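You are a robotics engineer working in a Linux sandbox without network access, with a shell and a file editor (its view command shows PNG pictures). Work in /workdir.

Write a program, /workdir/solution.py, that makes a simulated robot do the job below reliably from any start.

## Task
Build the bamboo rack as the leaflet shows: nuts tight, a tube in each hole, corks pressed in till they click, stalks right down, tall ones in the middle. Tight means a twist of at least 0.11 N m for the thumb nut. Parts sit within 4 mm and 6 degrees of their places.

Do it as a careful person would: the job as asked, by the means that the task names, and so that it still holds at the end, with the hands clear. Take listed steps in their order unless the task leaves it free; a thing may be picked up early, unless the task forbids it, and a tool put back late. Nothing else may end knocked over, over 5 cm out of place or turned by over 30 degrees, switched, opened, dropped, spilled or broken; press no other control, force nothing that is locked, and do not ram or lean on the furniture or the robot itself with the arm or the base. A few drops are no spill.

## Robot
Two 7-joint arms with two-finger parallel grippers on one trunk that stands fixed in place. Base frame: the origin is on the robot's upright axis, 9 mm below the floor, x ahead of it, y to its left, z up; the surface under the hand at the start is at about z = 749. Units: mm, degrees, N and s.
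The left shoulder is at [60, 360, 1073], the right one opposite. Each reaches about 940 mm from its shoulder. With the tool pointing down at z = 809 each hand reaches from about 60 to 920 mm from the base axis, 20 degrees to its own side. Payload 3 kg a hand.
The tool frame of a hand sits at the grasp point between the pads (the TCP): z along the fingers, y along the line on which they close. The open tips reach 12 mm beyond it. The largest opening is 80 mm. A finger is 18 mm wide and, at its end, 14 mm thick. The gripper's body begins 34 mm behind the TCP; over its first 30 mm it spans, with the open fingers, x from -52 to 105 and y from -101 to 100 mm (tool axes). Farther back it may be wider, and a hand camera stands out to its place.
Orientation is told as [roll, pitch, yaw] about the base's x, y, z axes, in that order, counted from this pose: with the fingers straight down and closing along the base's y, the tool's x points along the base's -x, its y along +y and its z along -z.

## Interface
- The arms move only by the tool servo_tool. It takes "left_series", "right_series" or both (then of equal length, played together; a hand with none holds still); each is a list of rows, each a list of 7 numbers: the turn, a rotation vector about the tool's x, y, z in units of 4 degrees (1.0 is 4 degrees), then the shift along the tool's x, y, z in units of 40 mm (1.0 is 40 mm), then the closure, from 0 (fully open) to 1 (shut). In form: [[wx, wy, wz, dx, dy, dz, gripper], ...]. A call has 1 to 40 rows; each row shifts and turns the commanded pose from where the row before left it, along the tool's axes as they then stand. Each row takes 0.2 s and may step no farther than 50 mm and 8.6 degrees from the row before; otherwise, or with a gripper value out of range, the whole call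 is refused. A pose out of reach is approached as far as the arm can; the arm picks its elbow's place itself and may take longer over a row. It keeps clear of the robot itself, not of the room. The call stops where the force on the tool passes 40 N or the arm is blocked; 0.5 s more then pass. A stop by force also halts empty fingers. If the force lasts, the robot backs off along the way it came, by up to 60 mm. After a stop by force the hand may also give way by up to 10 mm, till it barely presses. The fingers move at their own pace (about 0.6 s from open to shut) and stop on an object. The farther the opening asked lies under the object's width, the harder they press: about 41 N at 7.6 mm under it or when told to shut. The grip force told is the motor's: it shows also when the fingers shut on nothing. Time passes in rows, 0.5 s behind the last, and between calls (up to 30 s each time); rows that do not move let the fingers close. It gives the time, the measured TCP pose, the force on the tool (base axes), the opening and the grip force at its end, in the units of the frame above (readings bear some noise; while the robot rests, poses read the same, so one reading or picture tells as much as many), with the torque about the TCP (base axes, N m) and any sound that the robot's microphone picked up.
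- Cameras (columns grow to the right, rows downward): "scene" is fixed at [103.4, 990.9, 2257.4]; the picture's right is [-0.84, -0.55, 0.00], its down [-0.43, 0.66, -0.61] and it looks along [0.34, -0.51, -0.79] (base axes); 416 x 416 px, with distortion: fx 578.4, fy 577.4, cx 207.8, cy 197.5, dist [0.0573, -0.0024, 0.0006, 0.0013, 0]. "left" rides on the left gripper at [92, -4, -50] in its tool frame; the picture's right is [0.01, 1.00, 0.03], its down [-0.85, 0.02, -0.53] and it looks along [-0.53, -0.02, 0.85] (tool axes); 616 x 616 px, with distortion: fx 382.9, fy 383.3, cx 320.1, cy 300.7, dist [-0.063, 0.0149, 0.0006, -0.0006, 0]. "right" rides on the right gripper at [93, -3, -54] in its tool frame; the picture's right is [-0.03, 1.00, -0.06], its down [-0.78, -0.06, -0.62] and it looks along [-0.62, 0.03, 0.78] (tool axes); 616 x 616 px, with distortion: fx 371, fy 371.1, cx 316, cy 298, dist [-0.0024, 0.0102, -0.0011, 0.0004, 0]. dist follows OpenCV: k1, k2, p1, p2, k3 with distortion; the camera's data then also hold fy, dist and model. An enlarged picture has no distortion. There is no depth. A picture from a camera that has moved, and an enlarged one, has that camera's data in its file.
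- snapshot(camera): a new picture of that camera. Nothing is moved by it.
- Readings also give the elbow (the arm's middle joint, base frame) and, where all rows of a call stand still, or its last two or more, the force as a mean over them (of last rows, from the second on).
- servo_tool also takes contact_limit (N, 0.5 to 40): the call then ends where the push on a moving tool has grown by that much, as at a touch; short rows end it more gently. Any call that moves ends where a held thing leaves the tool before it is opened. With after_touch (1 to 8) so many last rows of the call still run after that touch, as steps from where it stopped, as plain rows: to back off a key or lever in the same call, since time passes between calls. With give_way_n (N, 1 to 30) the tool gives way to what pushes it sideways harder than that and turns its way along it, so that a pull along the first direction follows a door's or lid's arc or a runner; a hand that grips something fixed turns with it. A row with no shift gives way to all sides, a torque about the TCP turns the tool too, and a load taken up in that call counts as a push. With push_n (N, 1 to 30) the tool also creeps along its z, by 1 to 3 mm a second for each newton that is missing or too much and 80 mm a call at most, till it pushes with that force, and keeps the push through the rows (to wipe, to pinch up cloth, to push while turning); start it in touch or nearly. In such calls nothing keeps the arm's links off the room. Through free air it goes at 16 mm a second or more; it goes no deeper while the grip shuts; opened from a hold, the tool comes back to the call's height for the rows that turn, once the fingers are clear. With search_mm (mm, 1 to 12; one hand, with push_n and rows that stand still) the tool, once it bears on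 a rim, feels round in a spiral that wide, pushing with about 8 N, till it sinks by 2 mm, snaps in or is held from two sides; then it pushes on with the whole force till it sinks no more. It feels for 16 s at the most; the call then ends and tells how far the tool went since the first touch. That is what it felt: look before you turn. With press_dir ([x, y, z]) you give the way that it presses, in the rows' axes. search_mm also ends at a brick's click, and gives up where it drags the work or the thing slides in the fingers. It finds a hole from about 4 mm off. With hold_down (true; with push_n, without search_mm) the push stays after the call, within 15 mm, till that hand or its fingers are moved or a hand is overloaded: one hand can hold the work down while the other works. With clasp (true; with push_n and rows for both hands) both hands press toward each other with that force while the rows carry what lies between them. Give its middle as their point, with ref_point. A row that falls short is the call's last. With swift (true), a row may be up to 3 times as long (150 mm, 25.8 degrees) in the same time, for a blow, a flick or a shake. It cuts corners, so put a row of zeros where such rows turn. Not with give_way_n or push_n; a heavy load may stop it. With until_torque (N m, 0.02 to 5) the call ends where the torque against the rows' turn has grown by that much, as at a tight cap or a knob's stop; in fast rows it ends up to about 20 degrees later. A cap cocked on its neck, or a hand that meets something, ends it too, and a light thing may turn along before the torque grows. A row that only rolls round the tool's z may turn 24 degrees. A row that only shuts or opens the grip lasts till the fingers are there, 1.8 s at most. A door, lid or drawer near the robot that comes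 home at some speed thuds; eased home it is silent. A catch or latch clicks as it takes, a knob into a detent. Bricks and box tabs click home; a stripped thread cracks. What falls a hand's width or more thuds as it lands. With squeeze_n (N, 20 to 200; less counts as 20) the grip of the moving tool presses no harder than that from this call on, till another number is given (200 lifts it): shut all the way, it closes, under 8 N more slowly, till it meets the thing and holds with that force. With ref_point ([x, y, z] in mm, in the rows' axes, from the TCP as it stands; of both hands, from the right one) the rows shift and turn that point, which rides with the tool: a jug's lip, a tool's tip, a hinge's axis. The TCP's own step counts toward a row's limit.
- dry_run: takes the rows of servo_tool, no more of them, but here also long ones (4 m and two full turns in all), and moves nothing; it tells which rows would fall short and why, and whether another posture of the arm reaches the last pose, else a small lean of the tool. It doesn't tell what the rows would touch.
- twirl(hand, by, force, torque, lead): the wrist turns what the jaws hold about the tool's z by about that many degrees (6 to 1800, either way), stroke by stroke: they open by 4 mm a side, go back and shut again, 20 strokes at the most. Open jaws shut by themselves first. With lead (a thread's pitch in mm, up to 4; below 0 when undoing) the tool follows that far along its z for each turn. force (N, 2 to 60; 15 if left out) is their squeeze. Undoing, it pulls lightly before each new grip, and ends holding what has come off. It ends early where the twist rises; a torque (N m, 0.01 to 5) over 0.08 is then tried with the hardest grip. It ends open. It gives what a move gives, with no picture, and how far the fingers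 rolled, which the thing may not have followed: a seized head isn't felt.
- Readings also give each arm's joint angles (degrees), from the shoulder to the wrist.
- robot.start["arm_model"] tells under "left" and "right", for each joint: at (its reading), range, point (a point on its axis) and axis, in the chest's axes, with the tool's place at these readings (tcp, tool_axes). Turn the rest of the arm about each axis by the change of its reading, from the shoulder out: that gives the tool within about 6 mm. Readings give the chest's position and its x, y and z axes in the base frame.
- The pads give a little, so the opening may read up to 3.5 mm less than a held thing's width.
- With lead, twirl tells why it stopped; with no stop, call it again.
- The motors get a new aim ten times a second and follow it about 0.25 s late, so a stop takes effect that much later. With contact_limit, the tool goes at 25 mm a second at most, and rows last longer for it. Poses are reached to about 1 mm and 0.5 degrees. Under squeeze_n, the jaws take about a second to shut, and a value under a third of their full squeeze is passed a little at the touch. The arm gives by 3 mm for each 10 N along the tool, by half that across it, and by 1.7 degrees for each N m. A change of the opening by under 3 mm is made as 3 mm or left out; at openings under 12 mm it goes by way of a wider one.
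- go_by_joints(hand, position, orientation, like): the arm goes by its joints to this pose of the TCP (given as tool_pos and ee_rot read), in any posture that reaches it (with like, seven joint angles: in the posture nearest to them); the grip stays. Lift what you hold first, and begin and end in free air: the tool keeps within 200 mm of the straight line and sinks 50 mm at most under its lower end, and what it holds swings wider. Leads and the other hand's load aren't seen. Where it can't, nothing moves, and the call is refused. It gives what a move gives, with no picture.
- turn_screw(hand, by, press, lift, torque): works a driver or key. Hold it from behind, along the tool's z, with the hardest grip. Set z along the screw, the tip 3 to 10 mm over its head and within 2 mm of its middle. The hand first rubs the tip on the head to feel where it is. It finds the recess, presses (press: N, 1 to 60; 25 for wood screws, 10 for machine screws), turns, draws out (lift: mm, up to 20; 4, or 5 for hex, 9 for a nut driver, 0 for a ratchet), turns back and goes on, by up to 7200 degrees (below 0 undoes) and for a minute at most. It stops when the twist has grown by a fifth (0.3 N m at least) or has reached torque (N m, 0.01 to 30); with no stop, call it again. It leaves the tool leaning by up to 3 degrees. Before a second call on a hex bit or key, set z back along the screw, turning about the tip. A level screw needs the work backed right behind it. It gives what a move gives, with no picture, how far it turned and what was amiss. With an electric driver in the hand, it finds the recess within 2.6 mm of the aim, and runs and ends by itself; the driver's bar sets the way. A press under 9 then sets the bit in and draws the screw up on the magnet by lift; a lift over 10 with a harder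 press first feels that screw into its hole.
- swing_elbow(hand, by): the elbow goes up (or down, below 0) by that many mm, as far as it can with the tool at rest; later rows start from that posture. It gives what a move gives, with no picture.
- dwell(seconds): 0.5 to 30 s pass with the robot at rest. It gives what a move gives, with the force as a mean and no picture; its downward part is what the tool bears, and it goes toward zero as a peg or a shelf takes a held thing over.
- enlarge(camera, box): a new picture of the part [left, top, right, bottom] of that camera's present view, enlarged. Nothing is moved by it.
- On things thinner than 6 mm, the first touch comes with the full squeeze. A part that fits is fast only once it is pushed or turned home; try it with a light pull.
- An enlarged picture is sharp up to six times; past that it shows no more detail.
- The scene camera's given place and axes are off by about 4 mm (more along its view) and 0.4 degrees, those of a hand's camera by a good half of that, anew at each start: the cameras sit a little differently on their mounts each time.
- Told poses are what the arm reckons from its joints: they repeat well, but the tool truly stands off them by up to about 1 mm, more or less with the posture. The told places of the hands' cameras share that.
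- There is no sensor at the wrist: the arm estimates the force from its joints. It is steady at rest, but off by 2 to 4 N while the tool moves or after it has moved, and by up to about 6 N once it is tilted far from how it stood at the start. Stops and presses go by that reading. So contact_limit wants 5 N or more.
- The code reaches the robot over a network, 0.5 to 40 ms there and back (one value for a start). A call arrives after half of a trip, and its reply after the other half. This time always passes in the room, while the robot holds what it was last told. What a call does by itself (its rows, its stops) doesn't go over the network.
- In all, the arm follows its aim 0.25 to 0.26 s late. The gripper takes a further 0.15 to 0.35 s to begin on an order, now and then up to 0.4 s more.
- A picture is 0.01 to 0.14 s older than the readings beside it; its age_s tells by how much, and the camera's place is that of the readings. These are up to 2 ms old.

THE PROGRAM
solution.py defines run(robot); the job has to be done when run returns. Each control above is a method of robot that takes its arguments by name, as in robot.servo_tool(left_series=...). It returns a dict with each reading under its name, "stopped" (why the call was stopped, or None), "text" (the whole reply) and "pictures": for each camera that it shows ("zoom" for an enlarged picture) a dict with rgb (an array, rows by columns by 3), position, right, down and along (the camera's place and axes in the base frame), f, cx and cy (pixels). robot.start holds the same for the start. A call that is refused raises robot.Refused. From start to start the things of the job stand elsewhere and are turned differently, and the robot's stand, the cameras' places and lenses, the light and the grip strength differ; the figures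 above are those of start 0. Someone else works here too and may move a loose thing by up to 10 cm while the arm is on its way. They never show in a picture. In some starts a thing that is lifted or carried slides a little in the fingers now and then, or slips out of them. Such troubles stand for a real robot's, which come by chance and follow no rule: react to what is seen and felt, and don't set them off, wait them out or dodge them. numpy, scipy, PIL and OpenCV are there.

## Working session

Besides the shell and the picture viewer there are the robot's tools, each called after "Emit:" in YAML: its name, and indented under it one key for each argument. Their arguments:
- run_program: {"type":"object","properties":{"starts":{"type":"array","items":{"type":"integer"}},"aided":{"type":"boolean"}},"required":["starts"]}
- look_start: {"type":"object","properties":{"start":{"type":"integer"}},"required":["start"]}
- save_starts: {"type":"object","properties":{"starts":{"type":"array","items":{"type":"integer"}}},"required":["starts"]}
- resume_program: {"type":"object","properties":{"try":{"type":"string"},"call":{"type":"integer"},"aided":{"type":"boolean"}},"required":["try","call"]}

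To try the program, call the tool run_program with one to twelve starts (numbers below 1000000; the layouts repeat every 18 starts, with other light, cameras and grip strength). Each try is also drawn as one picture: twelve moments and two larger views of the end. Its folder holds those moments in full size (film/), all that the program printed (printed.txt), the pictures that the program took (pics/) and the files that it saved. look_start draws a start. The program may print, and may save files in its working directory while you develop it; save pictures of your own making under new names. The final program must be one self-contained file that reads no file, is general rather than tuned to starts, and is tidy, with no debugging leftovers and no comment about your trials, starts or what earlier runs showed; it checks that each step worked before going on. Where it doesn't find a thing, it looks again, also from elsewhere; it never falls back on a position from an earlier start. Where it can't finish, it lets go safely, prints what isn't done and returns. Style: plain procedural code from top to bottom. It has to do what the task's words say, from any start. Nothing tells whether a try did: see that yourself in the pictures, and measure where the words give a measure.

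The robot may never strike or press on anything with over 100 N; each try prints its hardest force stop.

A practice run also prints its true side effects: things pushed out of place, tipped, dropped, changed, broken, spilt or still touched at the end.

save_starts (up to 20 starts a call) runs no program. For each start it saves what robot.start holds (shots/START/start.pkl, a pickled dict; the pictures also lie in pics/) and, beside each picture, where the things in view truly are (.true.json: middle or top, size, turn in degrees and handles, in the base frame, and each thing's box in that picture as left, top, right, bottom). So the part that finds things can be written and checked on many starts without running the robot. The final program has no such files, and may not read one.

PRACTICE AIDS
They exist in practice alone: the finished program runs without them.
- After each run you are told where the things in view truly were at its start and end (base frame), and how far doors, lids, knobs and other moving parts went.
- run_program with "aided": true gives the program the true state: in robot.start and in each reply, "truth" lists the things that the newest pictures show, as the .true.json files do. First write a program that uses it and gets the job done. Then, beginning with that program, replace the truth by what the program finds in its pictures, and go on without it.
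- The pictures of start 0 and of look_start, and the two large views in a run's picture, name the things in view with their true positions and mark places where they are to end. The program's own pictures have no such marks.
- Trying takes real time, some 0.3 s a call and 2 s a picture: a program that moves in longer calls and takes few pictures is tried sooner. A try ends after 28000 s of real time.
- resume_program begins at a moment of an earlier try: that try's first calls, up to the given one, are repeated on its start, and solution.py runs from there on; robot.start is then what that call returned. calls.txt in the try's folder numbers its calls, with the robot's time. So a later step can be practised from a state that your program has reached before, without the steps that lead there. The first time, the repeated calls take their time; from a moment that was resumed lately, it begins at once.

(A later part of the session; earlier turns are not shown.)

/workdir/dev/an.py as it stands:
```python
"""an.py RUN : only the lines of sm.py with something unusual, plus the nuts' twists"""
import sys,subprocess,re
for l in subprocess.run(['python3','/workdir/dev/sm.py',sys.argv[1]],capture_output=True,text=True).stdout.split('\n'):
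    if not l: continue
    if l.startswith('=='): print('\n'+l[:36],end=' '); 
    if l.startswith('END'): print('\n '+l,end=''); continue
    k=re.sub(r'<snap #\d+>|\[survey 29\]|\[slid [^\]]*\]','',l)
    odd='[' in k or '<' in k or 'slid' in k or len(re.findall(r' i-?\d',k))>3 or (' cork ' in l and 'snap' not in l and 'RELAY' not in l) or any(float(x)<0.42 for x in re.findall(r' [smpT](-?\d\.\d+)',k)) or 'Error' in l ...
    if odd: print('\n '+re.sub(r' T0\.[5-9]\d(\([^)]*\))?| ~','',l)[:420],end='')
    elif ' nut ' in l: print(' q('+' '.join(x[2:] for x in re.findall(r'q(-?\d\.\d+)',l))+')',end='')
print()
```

Emit:
run_program:
  starts: [82,83,84,89,92,95,97,106,90,105]

```text
start 82: the program ran to its end; ended at 1393 s after 570 calls; force stops 0; side effects: none; picture: runs/039_start82/film.png
truly, at the start (base frame, mm): rack base middle [703.0, -41.0, 783.0], turned -139.0 degrees; brass sleeve middle [605.0, 371.0, 763.0], turned -162.0 degrees; brass sleeve middle [872.0, 125.0, 763.0], turned 173.0 degrees; tube rail middle [712.0, 238.0, 761.0], turned -103.0 degrees; glass tube middle [854.0, 358.0, 786.0], turned 94.0 degrees; glass tube middle [885.0, 272.0, 786.0], turned -60.0 degrees; glass tube middle [787.0, 191.0, 794.0], turned 141.0 degrees; glass tube middle [796.0, 104.0, 794.0], turned -148.0 degrees; short bamboo stalk middle [737.0, -274.0, 832.0], turned -139.0 degrees; tall bamboo stalk middle [739.0, -408.0, 847.0], turned -145.0 degrees; tall bamboo stalk middle [721.0, -494.0, 754.0], turned -56.0 degrees; short bamboo stalk middle [745.0, -351.0, 832.0], turned -64.0 degrees; thumb nut middle [550.0, -221.0, 746.0], turned 54.0 degrees; thumb nut middle [585.0, -356.0, 753.0], turned 54.0 degrees; cork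 middle [676.0, -285.0, 757.0], turned 75.0 degrees; cork middle [633.0, -354.0, 757.0], turned 74.0 degrees
truly, at the end (base frame, mm): rack base middle [651.0, -109.0, 783.0], turned -123.0 degrees; brass sleeve middle [710.0, -18.0, 783.0], turned 167.0 degrees; brass sleeve middle [592.0, -200.0, 783.0], turned 130.0 degrees; tube rail middle [651.0, -109.0, 811.0], turned 57.0 degrees; glass tube middle [638.0, -130.0, 797.0], turned 11.0 degrees; glass tube middle [611.0, -170.0, 797.0], turned -142.0 degrees; glass tube middle [663.0, -89.0, 797.0], turned 71.0 degrees; glass tube middle [690.0, -50.0, 797.0], turned -166.0 degrees; short bamboo stalk middle [690.0, -50.0, 840.0], turned 21.0 degrees; tall bamboo stalk middle [663.0, -89.0, 856.0], turned -145.0 degrees; tall bamboo stalk middle [637.0, -130.0, 856.0], turned 169.0 degrees; short bamboo stalk middle [612.0, -171.0, 840.0], turned -35.0 degrees; thumb nut middle [592.0, -200.0, 821.0], turned 30.0 degrees; thumb nut middle [710.0, -18.0, 821.0], turned -59.0 degrees; cork middle [611.0, -170.0, 845.0], turned 139.0 degrees; cork middle [663.0, -89.0, 845.0], turned 87.0 degrees
The rack is built.

start 83: the program ran to its end; ended at 1311 s after 595 calls; force stops 0; side effects: none; picture: runs/039_start83/film.png
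truly, at the start (base frame, mm): rack base middle [770.0, 41.0, 785.0], turned 33.0 degrees; brass sleeve middle [589.0, 306.0, 763.0], turned -115.0 degrees; brass sleeve middle [819.0, 256.0, 771.0], turned 164.0 degrees; tube rail middle [725.0, 304.0, 761.0], turned 104.0 degrees; glass tube middle [821.0, 438.0, 796.0], turned 68.0 degrees; glass tube middle [855.0, 353.0, 796.0], turned -62.0 degrees; glass tube middle [886.0, 290.0, 796.0], turned 59.0 degrees; glass tube middle [894.0, 228.0, 796.0], turned -176.0 degrees; short bamboo stalk middle [835.0, -145.0, 755.0], turned -55.0 degrees; tall bamboo stalk middle [848.0, -234.0, 853.0], turned 34.0 degrees; tall bamboo stalk middle [864.0, -400.0, 754.0], turned 26.0 degrees; short bamboo stalk middle [868.0, -287.0, 836.0], turned -95.0 degrees; thumb nut middle [684.0, -180.0, 753.0], turned -104.0 degrees; thumb nut middle [672.0, -258.0, 753.0], turned -57.0 degrees; cork middle [728.0, -133.0, 757.0], turned -63.0 degrees; cork middle [710.0, -271.0, 757.0], turned 26.0 degrees
truly, at the end (base frame, mm): rack base middle [666.0, 37.0, 785.0], turned -58.0 degrees; brass sleeve middle [726.0, -61.0, 785.0], turned 125.0 degrees; tube rail middle [666.0, 37.0, 814.0], turned 121.0 degrees; glass tube middle [626.0, 103.0, 800.0], turned 44.0 degrees; glass tube middle [654.0, 59.0, 800.0], turned -100.0 degrees; glass tube middle [680.0, 16.0, 800.0], turned 46.0 degrees; glass tube middle [707.0, -28.0, 800.0], turned 166.0 degrees; short bamboo stalk middle [707.0, -28.0, 845.0], turned -138.0 degrees; tall bamboo stalk middle [653.0, 60.0, 862.0], turned 83.0 degrees; tall bamboo stalk middle [680.0, 16.0, 862.0], turned 162.0 degrees; short bamboo stalk middle [626.0, 102.0, 845.0], turned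 -165.0 degrees; thumb nut middle [726.0, -61.0, 825.0], turned 7.0 degrees; thumb nut middle [605.0, 136.0, 825.0], turned 81.0 degrees; cork middle [707.0, -28.0, 851.0], turned -33.0 degrees; cork middle [626.0, 103.0, 851.0], turned 92.0 degrees; cork middle [654.0, 59.0, 851.0], turned -113.0 degrees
The rack is built.

start 84: the program ran to its end; ended at 1302 s after 565 calls; force stops 0; side effects: none; picture: runs/039_start84/film.png
truly, at the start (base frame, mm): rack base middle [698.0, -84.0, 779.0], turned 14.0 degrees; brass sleeve middle [861.0, 158.0, 757.0], turned -50.0 degrees; brass sleeve middle [832.0, 301.0, 765.0], turned 21.0 degrees; tube rail middle [700.0, 252.0, 755.0], turned 89.0 degrees; glass tube middle [776.0, 369.0, 790.0], turned 107.0 degrees; glass tube middle [814.0, 237.0, 790.0], turned 23.0 degrees; glass tube middle [774.0, 210.0, 790.0], turned 42.0 degrees; glass tube middle [774.0, 113.0, 790.0], turned 3.0 degrees; short bamboo stalk middle [795.0, -214.0, 831.0], turned 87.0 degrees; tall bamboo stalk middle [812.0, -260.0, 848.0], turned -98.0 degrees; tall bamboo stalk middle [866.0, -435.0, 748.0], turned -24.0 degrees; short bamboo stalk middle [799.0, -341.0, 831.0], turned -144.0 degrees; thumb nut middle [616.0, -291.0, 747.0], turned -50.0 degrees; thumb nut middle [634.0, -405.0, 747.0], turned 93.0 degrees; cork middle [705.0, -241.0, 751.0], turned 66.0 degrees; cork middle [699.0, -314.0, 751.0], turned -23.0 degrees
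truly, at the end (base frame, mm): rack base middle [653.0, -49.0, 779.0], turned 82.0 degrees; brass sleeve middle [637.0, -165.0, 779.0], turned -95.0 degrees; tube rail middle [653.0, -50.0, 809.0], turned 82.0 degrees; glass tube middle [656.0, -24.0, 794.0], turned 56.0 degrees; glass tube middle [664.0, 28.0, 794.0], turned -24.0 degrees; glass tube middle [649.0, -75.0, 794.0], turned 5.0 degrees; glass tube middle [640.0, -127.0, 794.0], turned -23.0 degrees; short bamboo stalk middle [640.0, -127.0, 840.0], turned 127.0 degrees; tall bamboo stalk middle [657.0, -24.0, 857.0], turned -47.0 degrees; tall bamboo stalk middle [649.0, -75.0, 857.0], turned 159.0 degrees; short bamboo stalk middle [663.0, 28.0, 840.0], turned 125.0 degrees; thumb nut middle [669.0, 67.0, 820.0], turned -108.0 degrees; thumb nut middle [637.0, -165.0, 820.0], turned 40.0 degrees; cork middle [656.0, -24.0, 846.0], turned 97.0 degrees; cork middle [664.0, 28.0, 846.0], turned 8.0 degrees; cork middle [640.0, -127.0, 846.0], turned 90.0 degrees
The rack is built.

start 89: the program ran to its end; ended at 1404 s after 583 calls; force stops 0; side effects: none; picture: runs/039_start89/film.png
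truly, at the start (base frame, mm): rack base middle [759.0, 17.0, 790.0], turned 16.0 degrees; brass sleeve middle [795.0, 460.0, 777.0], turned -60.0 degrees; brass sleeve middle [769.0, 202.0, 769.0], turned -158.0 degrees; tube rail middle [662.0, 331.0, 766.0], turned -107.0 degrees; glass tube middle [726.0, 463.0, 801.0], turned -30.0 degrees; glass tube middle [840.0, 346.0, 793.0], turned 36.0 degrees; glass tube middle [726.0, 268.0, 801.0], turned -172.0 degrees; glass tube middle [820.0, 203.0, 793.0], turned 2.0 degrees; short bamboo stalk middle [798.0, -136.0, 759.0], turned -167.0 degrees; tall bamboo stalk middle [833.0, -217.0, 858.0], turned 35.0 degrees; tall bamboo stalk middle [885.0, -366.0, 761.0], turned -96.0 degrees; short bamboo stalk middle [863.0, -308.0, 842.0], turned -23.0 degrees; thumb nut middle [635.0, -174.0, 758.0], turned 78.0 degrees; thumb nut middle [715.0, -281.0, 758.0], turned 33.0 degrees; cork middle [743.0, -177.0, 762.0], turned 81.0 degrees; cork middle [771.0, -236.0, 762.0], turned -174.0 degrees
truly, at the end (base frame, mm): rack base middle [653.0, -23.0, 790.0], turned 93.0 degrees; brass sleeve middle [659.0, -138.0, 790.0], turned 31.0 degrees; tube rail middle [653.0, -23.0, 819.0], turned 93.0 degrees; glass tube middle [651.0, 2.0, 805.0], turned -79.0 degrees; glass tube middle [658.0, -101.0, 805.0], turned -7.0 degrees; glass tube middle [648.0, 53.0, 805.0], turned 161.0 degrees; glass tube middle [654.0, -49.0, 805.0], turned -35.0 degrees; short bamboo stalk middle [657.0, -100.0, 850.0], turned -163.0 degrees; tall bamboo stalk middle [651.0, 2.0, 867.0], turned 84.0 degrees; tall bamboo stalk middle [653.0, -50.0, 867.0], turned -163.0 degrees; short bamboo stalk middle [648.0, 52.0, 850.0], turned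 -103.0 degrees; thumb nut middle [659.0, -138.0, 830.0], turned 139.0 degrees; thumb nut middle [646.0, 92.0, 830.0], turned 28.0 degrees; cork middle [651.0, 2.0, 856.0], turned 109.0 degrees; cork middle [654.0, -49.0, 856.0], turned -138.0 degrees; cork middle [648.0, 53.0, 856.0], turned -72.0 degrees
The rack is built.

start 92: the program ran to its end; ended at 1633 s after 682 calls; force stops 0; side effects: none; picture: runs/039_start92/film.png
truly, at the start (base frame, mm): rack base middle [732.0, -4.0, 789.0], turned -134.0 degrees; brass sleeve middle [693.0, 196.0, 775.0], turned 107.0 degrees; brass sleeve middle [786.0, 385.0, 775.0], turned -28.0 degrees; tube rail middle [812.0, 274.0, 765.0], turned -105.0 degrees; glass tube middle [931.0, 437.0, 756.0], turned 166.0 degrees; glass tube middle [960.0, 319.0, 800.0], turned 46.0 degrees; glass tube middle [890.0, 221.0, 800.0], turned -30.0 degrees; glass tube middle [837.0, 159.0, 800.0], turned 106.0 degrees; short bamboo stalk middle [768.0, -240.0, 841.0], turned -109.0 degrees; tall bamboo stalk middle [672.0, -221.0, 757.0], turned 39.0 degrees; tall bamboo stalk middle [711.0, -463.0, 758.0], turned -161.0 degrees; short bamboo stalk middle [745.0, -408.0, 841.0], turned -13.0 degrees; thumb nut middle [594.0, -285.0, 757.0], turned 38.0 degrees; thumb nut middle [534.0, -331.0, 749.0], turned -17.0 degrees; cork middle [727.0, -257.0, 761.0], turned 168.0 degrees; cork middle [661.0, -274.0, 761.0], turned 68.0 degrees
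truly, at the end (base frame, mm): rack base middle [661.0, 6.0, 789.0], turned -75.0 degrees; brass sleeve middle [631.0, 118.0, 789.0], turned 91.0 degrees; brass sleeve middle [691.0, -106.0, 789.0], turned -64.0 degrees; tube rail middle [661.0, 6.0, 818.0], turned 105.0 degrees; glass tube middle [682.0, -68.0, 804.0], turned 132.0 degrees; glass tube middle [668.0, -19.0, 804.0], turned 106.0 degrees; glass tube middle [654.0, 30.0, 804.0], turned -53.0 degrees; glass tube middle [641.0, 81.0, 804.0], turned 80.0 degrees; short bamboo stalk middle [681.0, -68.0, 849.0], turned 11.0 degrees; tall bamboo stalk middle [668.0, -19.0, 866.0], turned 0.0 degrees; tall bamboo stalk middle [654.0, 31.0, 866.0], turned -153.0 degrees; short bamboo stalk middle [640.0, 82.0, 849.0], turned -112.0 degrees; thumb nut middle [691.0, -105.0, 829.0], turned 146.0 degrees; thumb nut middle [631.0, 118.0, 829.0], turned 135.0 degrees; cork middle [682.0, -68.0, 855.0], turned 31.0 degrees; cork middle [654.0, 30.0, 855.0], turned 116.0 degrees
Trying again: the cork would not go in
Trying again: something is in the way of the tall stalk
The rack is built.

start 95: the program ran to its end; ended at 1633 s after 698 calls; force stops 0; side effects: none; picture: runs/039_start95/film.png
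truly, at the start (base frame, mm): rack base middle [743.0, 208.0, 781.0], turned -62.0 degrees; brass sleeve middle [708.0, 503.0, 768.0], turned 7.0 degrees; brass sleeve middle [540.0, 405.0, 768.0], turned 169.0 degrees; tube rail middle [650.0, 494.0, 759.0], turned -92.0 degrees; glass tube middle [859.0, 593.0, 750.0], turned 87.0 degrees; glass tube middle [735.0, 519.0, 792.0], turned 61.0 degrees; glass tube middle [819.0, 537.0, 784.0], turned 44.0 degrees; glass tube middle [831.0, 475.0, 784.0], turned 1.0 degrees; short bamboo stalk middle [846.0, -54.0, 752.0], turned -151.0 degrees; tall bamboo stalk middle [831.0, -127.0, 846.0], turned 31.0 degrees; tall bamboo stalk middle [828.0, -243.0, 846.0], turned 62.0 degrees; short bamboo stalk middle [811.0, -195.0, 830.0], turned -112.0 degrees; thumb nut middle [685.0, -35.0, 751.0], turned -138.0 degrees; thumb nut middle [675.0, -181.0, 751.0], turned 30.0 degrees; cork middle [775.0, -50.0, 755.0], turned 95.0 degrees; cork middle [772.0, -102.0, 755.0], turned 60.0 degrees
truly, at the end (base frame, mm): rack base middle [744.0, 216.0, 781.0], turned -71.0 degrees; brass sleeve middle [779.0, 113.0, 781.0], turned -140.0 degrees; brass sleeve middle [710.0, 319.0, 781.0], turned 149.0 degrees; tube rail middle [745.0, 215.0, 809.0], turned -71.0 degrees; glass tube middle [768.0, 146.0, 795.0], turned 5.0 degrees; glass tube middle [721.0, 283.0, 795.0], turned 16.0 degrees; glass tube middle [735.0, 239.0, 795.0], turned 4.0 degrees; glass tube middle [752.0, 192.0, 795.0], turned -41.0 degrees; short bamboo stalk middle [768.0, 146.0, 838.0], turned 162.0 degrees; tall bamboo stalk middle [752.0, 192.0, 854.0], turned 51.0 degrees; tall bamboo stalk middle [736.0, 239.0, 854.0], turned 32.0 degrees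; short bamboo stalk middle [720.0, 283.0, 838.0], turned 178.0 degrees; thumb nut middle [709.0, 319.0, 819.0], turned -146.0 degrees; thumb nut middle [779.0, 113.0, 819.0], turned 15.0 degrees; cork middle [721.0, 283.0, 843.0], turned 127.0 degrees; cork middle [735.0, 239.0, 843.0], turned 90.0 degrees
Trying again: the tube is not where it was
Trying again: the cork would not go in
Trying again: the short stalk would not go in
The rack is built.

start 97: the program ran to its end; ended at 804 s after 478 calls; force stops 0; side effects: none; picture: runs/039_start97/film.png
truly, at the start (base frame, mm): rack base middle [630.0, 61.0, 789.0], turned 83.0 degrees; brass sleeve middle [783.0, 240.0, 767.0], turned -77.0 degrees; brass sleeve middle [602.0, 253.0, 775.0], turned 22.0 degrees; tube rail middle [610.0, 360.0, 765.0], turned -70.0 degrees; glass tube middle [750.0, 522.0, 792.0], turned 111.0 degrees; glass tube middle [698.0, 431.0, 800.0], turned -30.0 degrees; glass tube middle [763.0, 398.0, 800.0], turned 48.0 degrees; glass tube middle [776.0, 304.0, 800.0], turned 140.0 degrees; short bamboo stalk middle [803.0, -217.0, 841.0], turned 119.0 degrees; tall bamboo stalk middle [825.0, -164.0, 858.0], turned 38.0 degrees; tall bamboo stalk middle [920.0, -343.0, 754.0], turned 156.0 degrees; short bamboo stalk middle [843.0, -248.0, 841.0], turned 166.0 degrees; thumb nut middle [602.0, -159.0, 752.0], turned -88.0 degrees; thumb nut middle [644.0, -314.0, 757.0], turned -179.0 degrees; cork middle [687.0, -140.0, 761.0], turned -88.0 degrees; cork middle [756.0, -191.0, 761.0], turned -25.0 degrees
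truly, at the end (base frame, mm): rack base middle [633.0, 32.0, 789.0], turned 104.0 degrees; brass sleeve middle [660.0, -81.0, 789.0], turned -59.0 degrees; brass sleeve middle [605.0, 145.0, 789.0], turned 21.0 degrees; tube rail middle [600.0, 356.0, 762.0], turned -68.0 degrees; glass tube middle [750.0, 522.0, 792.0], turned 111.0 degrees; glass tube middle [698.0, 431.0, 800.0], turned -30.0 degrees; glass tube middle [763.0, 398.0, 800.0], turned 48.0 degrees; glass tube middle [776.0, 304.0, 800.0], turned 140.0 degrees; short bamboo stalk middle [803.0, -217.0, 841.0], turned 119.0 degrees; tall bamboo stalk middle [825.0, -164.0, 858.0], turned 38.0 degrees; tall bamboo stalk middle [920.0, -343.0, 754.0], turned 156.0 degrees; short bamboo stalk middle [843.0, -248.0, 841.0], turned 166.0 degrees; thumb nut middle [602.0, -159.0, 752.0], turned -88.0 degrees; thumb nut middle [644.0, -314.0, 757.0], turned -179.0 degrees; cork middle [687.0, -140.0, 761.0], turned -88.0 degrees; cork middle [756.0, -191.0, 761.0], turned -25.0 degrees
Trying again: the rail slipped out
Trying again: no rail can be taken
Trying again: no rail can be taken
Trying again: no rail can be taken
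Trying again: no rail can be taken
Trying again: no rail can be taken
Trying again: no rail can be taken
Trying again: no rail can be taken
Trying again: no rail can be taken
Not done: 1 x rail not in its place; 2 x nut not in its place; 4 x tube not in its place; 4 x cork not in its place; 2 x short stalk not in its place; 2 x tall stalk not in its place

start 106: the program ran to its end; ended at 1581 s after 693 calls; force stops 0; side effects: none; picture: runs/039_start106/film.png
truly, at the start (base frame, mm): rack base middle [684.0, 112.0, 787.0], turned 27.0 degrees; brass sleeve middle [784.0, 271.0, 766.0], turned -80.0 degrees; brass sleeve middle [718.0, 560.0, 773.0], turned 54.0 degrees; tube rail middle [683.0, 436.0, 763.0], turned -79.0 degrees; glass tube middle [811.0, 522.0, 798.0], turned -90.0 degrees; glass tube middle [884.0, 388.0, 776.0], turned 130.0 degrees; glass tube middle [775.0, 424.0, 798.0], turned 24.0 degrees; glass tube middle [853.0, 302.0, 790.0], turned 122.0 degrees; short bamboo stalk middle [766.0, -66.0, 756.0], turned 165.0 degrees; tall bamboo stalk middle [786.0, -164.0, 854.0], turned -63.0 degrees; tall bamboo stalk middle [797.0, -328.0, 754.0], turned 114.0 degrees; short bamboo stalk middle [782.0, -246.0, 838.0], turned 113.0 degrees; thumb nut middle [604.0, -128.0, 755.0], turned 37.0 degrees; thumb nut middle [568.0, -208.0, 748.0], turned -86.0 degrees; cork middle [641.0, -82.0, 759.0], turned -111.0 degrees; cork middle [742.0, -225.0, 759.0], turned 36.0 degrees
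truly, at the end (base frame, mm): rack base middle [635.0, 98.0, 787.0], turned -55.0 degrees; brass sleeve middle [700.0, 5.0, 787.0], turned -100.0 degrees; brass sleeve middle [571.0, 191.0, 787.0], turned 1.0 degrees; tube rail middle [636.0, 98.0, 816.0], turned -55.0 degrees; glass tube middle [621.0, 118.0, 802.0], turned -126.0 degrees; glass tube middle [679.0, 35.0, 802.0], turned -133.0 degrees; glass tube middle [592.0, 162.0, 802.0], turned -10.0 degrees; glass tube middle [649.0, 78.0, 802.0], turned 73.0 degrees; short bamboo stalk middle [678.0, 35.0, 846.0], turned -179.0 degrees; tall bamboo stalk middle [621.0, 117.0, 863.0], turned -33.0 degrees; tall bamboo stalk middle [648.0, 78.0, 863.0], turned 133.0 degrees; short bamboo stalk middle [592.0, 162.0, 847.0], turned -66.0 degrees; thumb nut middle [701.0, 5.0, 826.0], turned -28.0 degrees; thumb nut middle [570.0, 192.0, 826.0], turned -149.0 degrees; cork middle [592.0, 162.0, 852.0], turned -60.0 degrees; cork middle [679.0, 35.0, 852.0], turned 21.0 degrees
Trying again: the nut is not where it was
Trying again: the cork would not go in
Trying again: the short stalk slipped out
The rack is built.

start 90: the program ran to its end; ended at 1583 s after 697 calls; force stops 0; side effects: none; picture: runs/039_start90/film.png
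truly, at the start (base frame, mm): rack base middle [686.0, 72.0, 795.0], turned -23.0 degrees; brass sleeve middle [567.0, 345.0, 774.0], turned 100.0 degrees; brass sleeve middle [654.0, 415.0, 782.0], turned 37.0 degrees; tube rail middle [719.0, 314.0, 771.0], turned 80.0 degrees; glass tube middle [783.0, 453.0, 806.0], turned 14.0 degrees; glass tube middle [862.0, 408.0, 806.0], turned -32.0 degrees; glass tube middle [846.0, 302.0, 806.0], turned 81.0 degrees; glass tube middle [759.0, 270.0, 806.0], turned 90.0 degrees; short bamboo stalk middle [793.0, -134.0, 764.0], turned -43.0 degrees; tall bamboo stalk middle [653.0, -131.0, 764.0], turned 40.0 degrees; tall bamboo stalk middle [792.0, -384.0, 764.0], turned 69.0 degrees; short bamboo stalk middle [796.0, -276.0, 847.0], turned 99.0 degrees; thumb nut middle [618.0, -114.0, 756.0], turned -15.0 degrees; thumb nut middle [645.0, -285.0, 763.0], turned -169.0 degrees; cork middle [698.0, -149.0, 767.0], turned -20.0 degrees; cork middle [669.0, -249.0, 767.0], turned 90.0 degrees
truly, at the end (base frame, mm): rack base middle [653.0, 93.0, 795.0], turned -59.0 degrees; brass sleeve middle [593.0, 192.0, 795.0], turned 86.0 degrees; brass sleeve middle [713.0, -5.0, 795.0], turned -4.0 degrees; tube rail middle [653.0, 93.0, 825.0], turned -59.0 degrees; glass tube middle [640.0, 114.0, 810.0], turned -14.0 degrees; glass tube middle [693.0, 28.0, 810.0], turned -65.0 degrees; glass tube middle [667.0, 72.0, 810.0], turned 47.0 degrees; glass tube middle [614.0, 159.0, 810.0], turned 76.0 degrees; short bamboo stalk middle [693.0, 28.0, 856.0], turned -22.0 degrees; tall bamboo stalk middle [667.0, 72.0, 873.0], turned -104.0 degrees; tall bamboo stalk middle [641.0, 114.0, 873.0], turned 169.0 degrees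; short bamboo stalk middle [614.0, 159.0, 856.0], turned -67.0 degrees; thumb nut middle [713.0, -6.0, 835.0], turned -109.0 degrees; thumb nut middle [593.0, 192.0, 835.0], turned 24.0 degrees; cork middle [667.0, 72.0, 861.0], turned 0.0 degrees; cork middle [640.0, 114.0, 861.0], turned 152.0 degrees
Trying again: the tall stalk would not go in
Trying again: the tall stalk would not go in
Trying again: the tall stalk would not go in
Trying again: the tall stalk would not go in
Trying again: the rack is not where it was
The rack is built.

start 105: the program ran to its end; ended at 1564 s after 653 calls; force stops 0; side effects: none; picture: runs/039_start105/film.png
truly, at the start (base frame, mm): rack base middle [752.0, 315.0, 782.0], turned 15.0 degrees; brass sleeve middle [496.0, 671.0, 769.0], turned 94.0 degrees; brass sleeve middle [532.0, 599.0, 769.0], turned -101.0 degrees; tube rail middle [629.0, 578.0, 759.0], turned 102.0 degrees; glass tube middle [663.0, 691.0, 793.0], turned -113.0 degrees; glass tube middle [752.0, 663.0, 793.0], turned -179.0 degrees; glass tube middle [678.0, 585.0, 793.0], turned -125.0 degrees; glass tube middle [801.0, 566.0, 785.0], turned 132.0 degrees; short bamboo stalk middle [804.0, 92.0, 752.0], turned 127.0 degrees; tall bamboo stalk middle [848.0, 33.0, 849.0], turned -129.0 degrees; tall bamboo stalk middle [888.0, -155.0, 752.0], turned 4.0 degrees; short bamboo stalk middle [852.0, -52.0, 833.0], turned -24.0 degrees; thumb nut middle [666.0, 32.0, 751.0], turned 97.0 degrees; thumb nut middle [675.0, -40.0, 751.0], turned 145.0 degrees; cork middle [743.0, 105.0, 747.0], turned 88.0 degrees; cork middle [727.0, -2.0, 755.0], turned -13.0 degrees
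truly, at the end (base frame, mm): rack base middle [716.0, 312.0, 782.0], turned 36.0 degrees; brass sleeve middle [626.0, 246.0, 782.0], turned 40.0 degrees; brass sleeve middle [807.0, 380.0, 782.0], turned -138.0 degrees; tube rail middle [717.0, 312.0, 811.0], turned 36.0 degrees; glass tube middle [737.0, 328.0, 797.0], turned -144.0 degrees; glass tube middle [696.0, 297.0, 797.0], turned 151.0 degrees; glass tube middle [776.0, 357.0, 797.0], turned -142.0 degrees; glass tube middle [656.0, 267.0, 797.0], turned 104.0 degrees; short bamboo stalk middle [656.0, 266.0, 841.0], turned 85.0 degrees; tall bamboo stalk middle [737.0, 327.0, 858.0], turned 172.0 degrees; tall bamboo stalk middle [696.0, 296.0, 858.0], turned 152.0 degrees; short bamboo stalk middle [776.0, 356.0, 841.0], turned -94.0 degrees; thumb nut middle [807.0, 379.0, 821.0], turned 88.0 degrees; thumb nut middle [626.0, 245.0, 821.0], turned 125.0 degrees; cork middle [776.0, 357.0, 847.0], turned 112.0 degrees; cork middle [737.0, 328.0, 847.0], turned 28.0 degrees
Trying again: the nut is not where it was
Trying again: the cork would not go in
The rack is built.
```

```bash
cd /workdir; python3 dev/an.py 039
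```

```text
== 039_start105 [survey 29] s0.89 [s  q(00 15 22 18)
 #195 nut L l0 h14 s0.09(-8,-5) [SETBACK the nut is not where it was #200] [rack 0.86 <[718 #240] p0.11/-2.2 [stock 13]  q(06 14 16 17)
 #391 cork L l0 h21 s0.86 m0.42/0.62/0.55 i4.2#411 [SETBACK the cork would not go in #412] m0.53/0.58/0.60 i1.0#426 <snap #432> p0.79/0.8 
 #437 cork L l0 h21 s0.91 m0.27/0.64/0.59 m0.48/0.65/0.60 i1.2 <snap #470> p0.77/0.4 
 END real 2065 sim 1564
== 039_start106 [survey 29] s0.93 [s 
 #122 nut L l0 h14 s0.02(5,6) [SETBACK the nut is not where it was #127] [rack 0.78 <[639.3 #167] p0.08/-2.0 p0.13/-2.1 [stock 14]  q(04 00 08 13 23 24) q(13 08 37)
 #461 cork R l-15 h23 s0.89 m0.39/0.56/0.48 i4.2#481 [SETBACK the cork would not go in #482] m0.40/0.50/0.45 i0.5#494 <snap #502> p0.77/0.5 
 #507 short stalk R l90 h120 RELAY s0.75 <thud #517> [): the held thing left the tool; the commanded pose is now the measure #517] [SETBACK the short stalk slipped out #517] [rack 0.74 <[635.1 #557] [stock 5] 
 END real 2214 sim 1581
== 039_start82 [survey 29] s0.86 [sl  q(02 13 22 22) q(26)
 #343 tube L l-15 h83 s0.41 m0.51/0.61/0.70(slid [2.95, -1.3, -0.52, 0.39, 0.6, -0.09]) i0.3 p0.62/-0.9 
 END real 1977 sim 1393
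== 039_start83 [survey 29] s0.90 [sl  q(06 17 23) q(09 22 10 14 14 05 00 .08 15 23)
 #439 cork R l0 h21 s0.89 m0.39/0.67/0.57 i1.7 <snap #464> p0.86/0.1 
 END real 1976 sim 1311
== 039_start84 [survey 29] s0.91 [sl  q(07 16 04 21) q(17 48)
 END real 1841 sim 1302
== 039_start89 [survey 29] s0.87 [sl  q(10 14 24) q(25)
 END real 1909 sim 1404
== 039_start90 [survey 29] s0.90 [sl  q(13 19 16) q(22 35)
 #508 tall stalk L l90 h125 s0.81 m0.73/0.69/0.79 i104.3#529 [SETBACK the tall stalk would not go in #530] m0.70/0.69/0.80 i104.2#537 [SETBACK the tall stalk would not go in #538] m0.69/0.68/0.78 i104.4#545 [SETBACK the tall stalk would not go in #546] m0.67/0.67/0.78 i104.7#553 [SETBACK the tall stalk would not go in #554] [rack 0.72 <[654.1 #602] [stock 2] 
 #641 short stalk R l75 h122 s0.81(-2,-1) m0.61/0.09/0.06 [SETBACK the rack is not where it was #658] [rack 0.79 <[652.6 #678] [stock 0] m0.69/0.48/0.76 i1.2 p0.57/-1.7 
 END real 2100 sim 1583
== 039_start92 [survey 29] s0.79 [sl  q(15 19 26) q(06 16 21)
 #460 cork R l45 h24 s0.91 m0.75/0.61/0.64 i4.2#480 [SETBACK the cork would not go in #481] m0.55/0.61/0.62 m0.80/0.67/0.56 i0.9#499 <snap #507> p0.80/0.2 
 #540 tall stalk R l-60 h127 s0.70 [touched 27.8 #545] [SETBACK something is in the way of the tall stalk #545] [rack 0.66 <[660.6 #585] p0.04/100.9 p-0.02/99.6 p-0.03/100.4 [stock 3] 
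 END real 2318 sim 1633
== 039_start95 [survey 29]   q(08 10 17 26) q(.04 08 15 11 13 23 18)
 #338 tube L l-90 h11 RELAY s0.11(7,-9) [SETBACK the tube is not where it was #341] [rack 0.82 <[744.1 #381] p0.08/3.4 [stock 9] 
 #483 cork R l-30 h24 s0.88 m0.67/0.64/0.49 i3.5#503 [SETBACK the cork would not go in #504] m0.57/0.57/0.58 i0.5#516 <snap #523> p0.77/0.4 
 #663 short stalk L l90 h114 s0.76 m0.73/0.75/0.85 i101.7#680 [SETBACK the short stalk would not go in #681] m0.76/0.78/0.87 i1.1#688 p0.60/-1.7 
 END real 2277 sim 1633
== 039_start97 [survey 29] s0.89 [sl 
 #98 rail L l0 h7 s0.91 [: the held thing left the tool; the commanded pose is now the measured #106] [SETBACK the rail slipped out #106] [rack 0.87 <[633.6 #146] p0.12/-2.7 [stock 15] [SETBACK no rail can be taken #146] [rack 0.88 <[633.7 #188] [stock 15] [SETBACK no rail can be taken #188] [rack 0.87 <[633.7 #228] [stock 15] [SETBACK no rail can be taken #228] [rack 0.87 <[633.7 #270] [stock 15] [SETBACK no rail can
 END real 994 sim 804
```

```bash
cd /workdir; ls; wc -l dev/src/*.py
```

```text
data
dev
good_026.py
pics
runs
shots
solution.py
src_030
src_037
src_038
start0
view
   192 dev/src/10_head.py
   127 dev/src/20_shapes.py
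   120 dev/src/30_arm.py
   204 dev/src/40_view.py
   293 dev/src/50_find.py
   405 dev/src/60_plan.py
   276 dev/src/70_moves.py
   390 dev/src/80_steps.py
  2007 total
```

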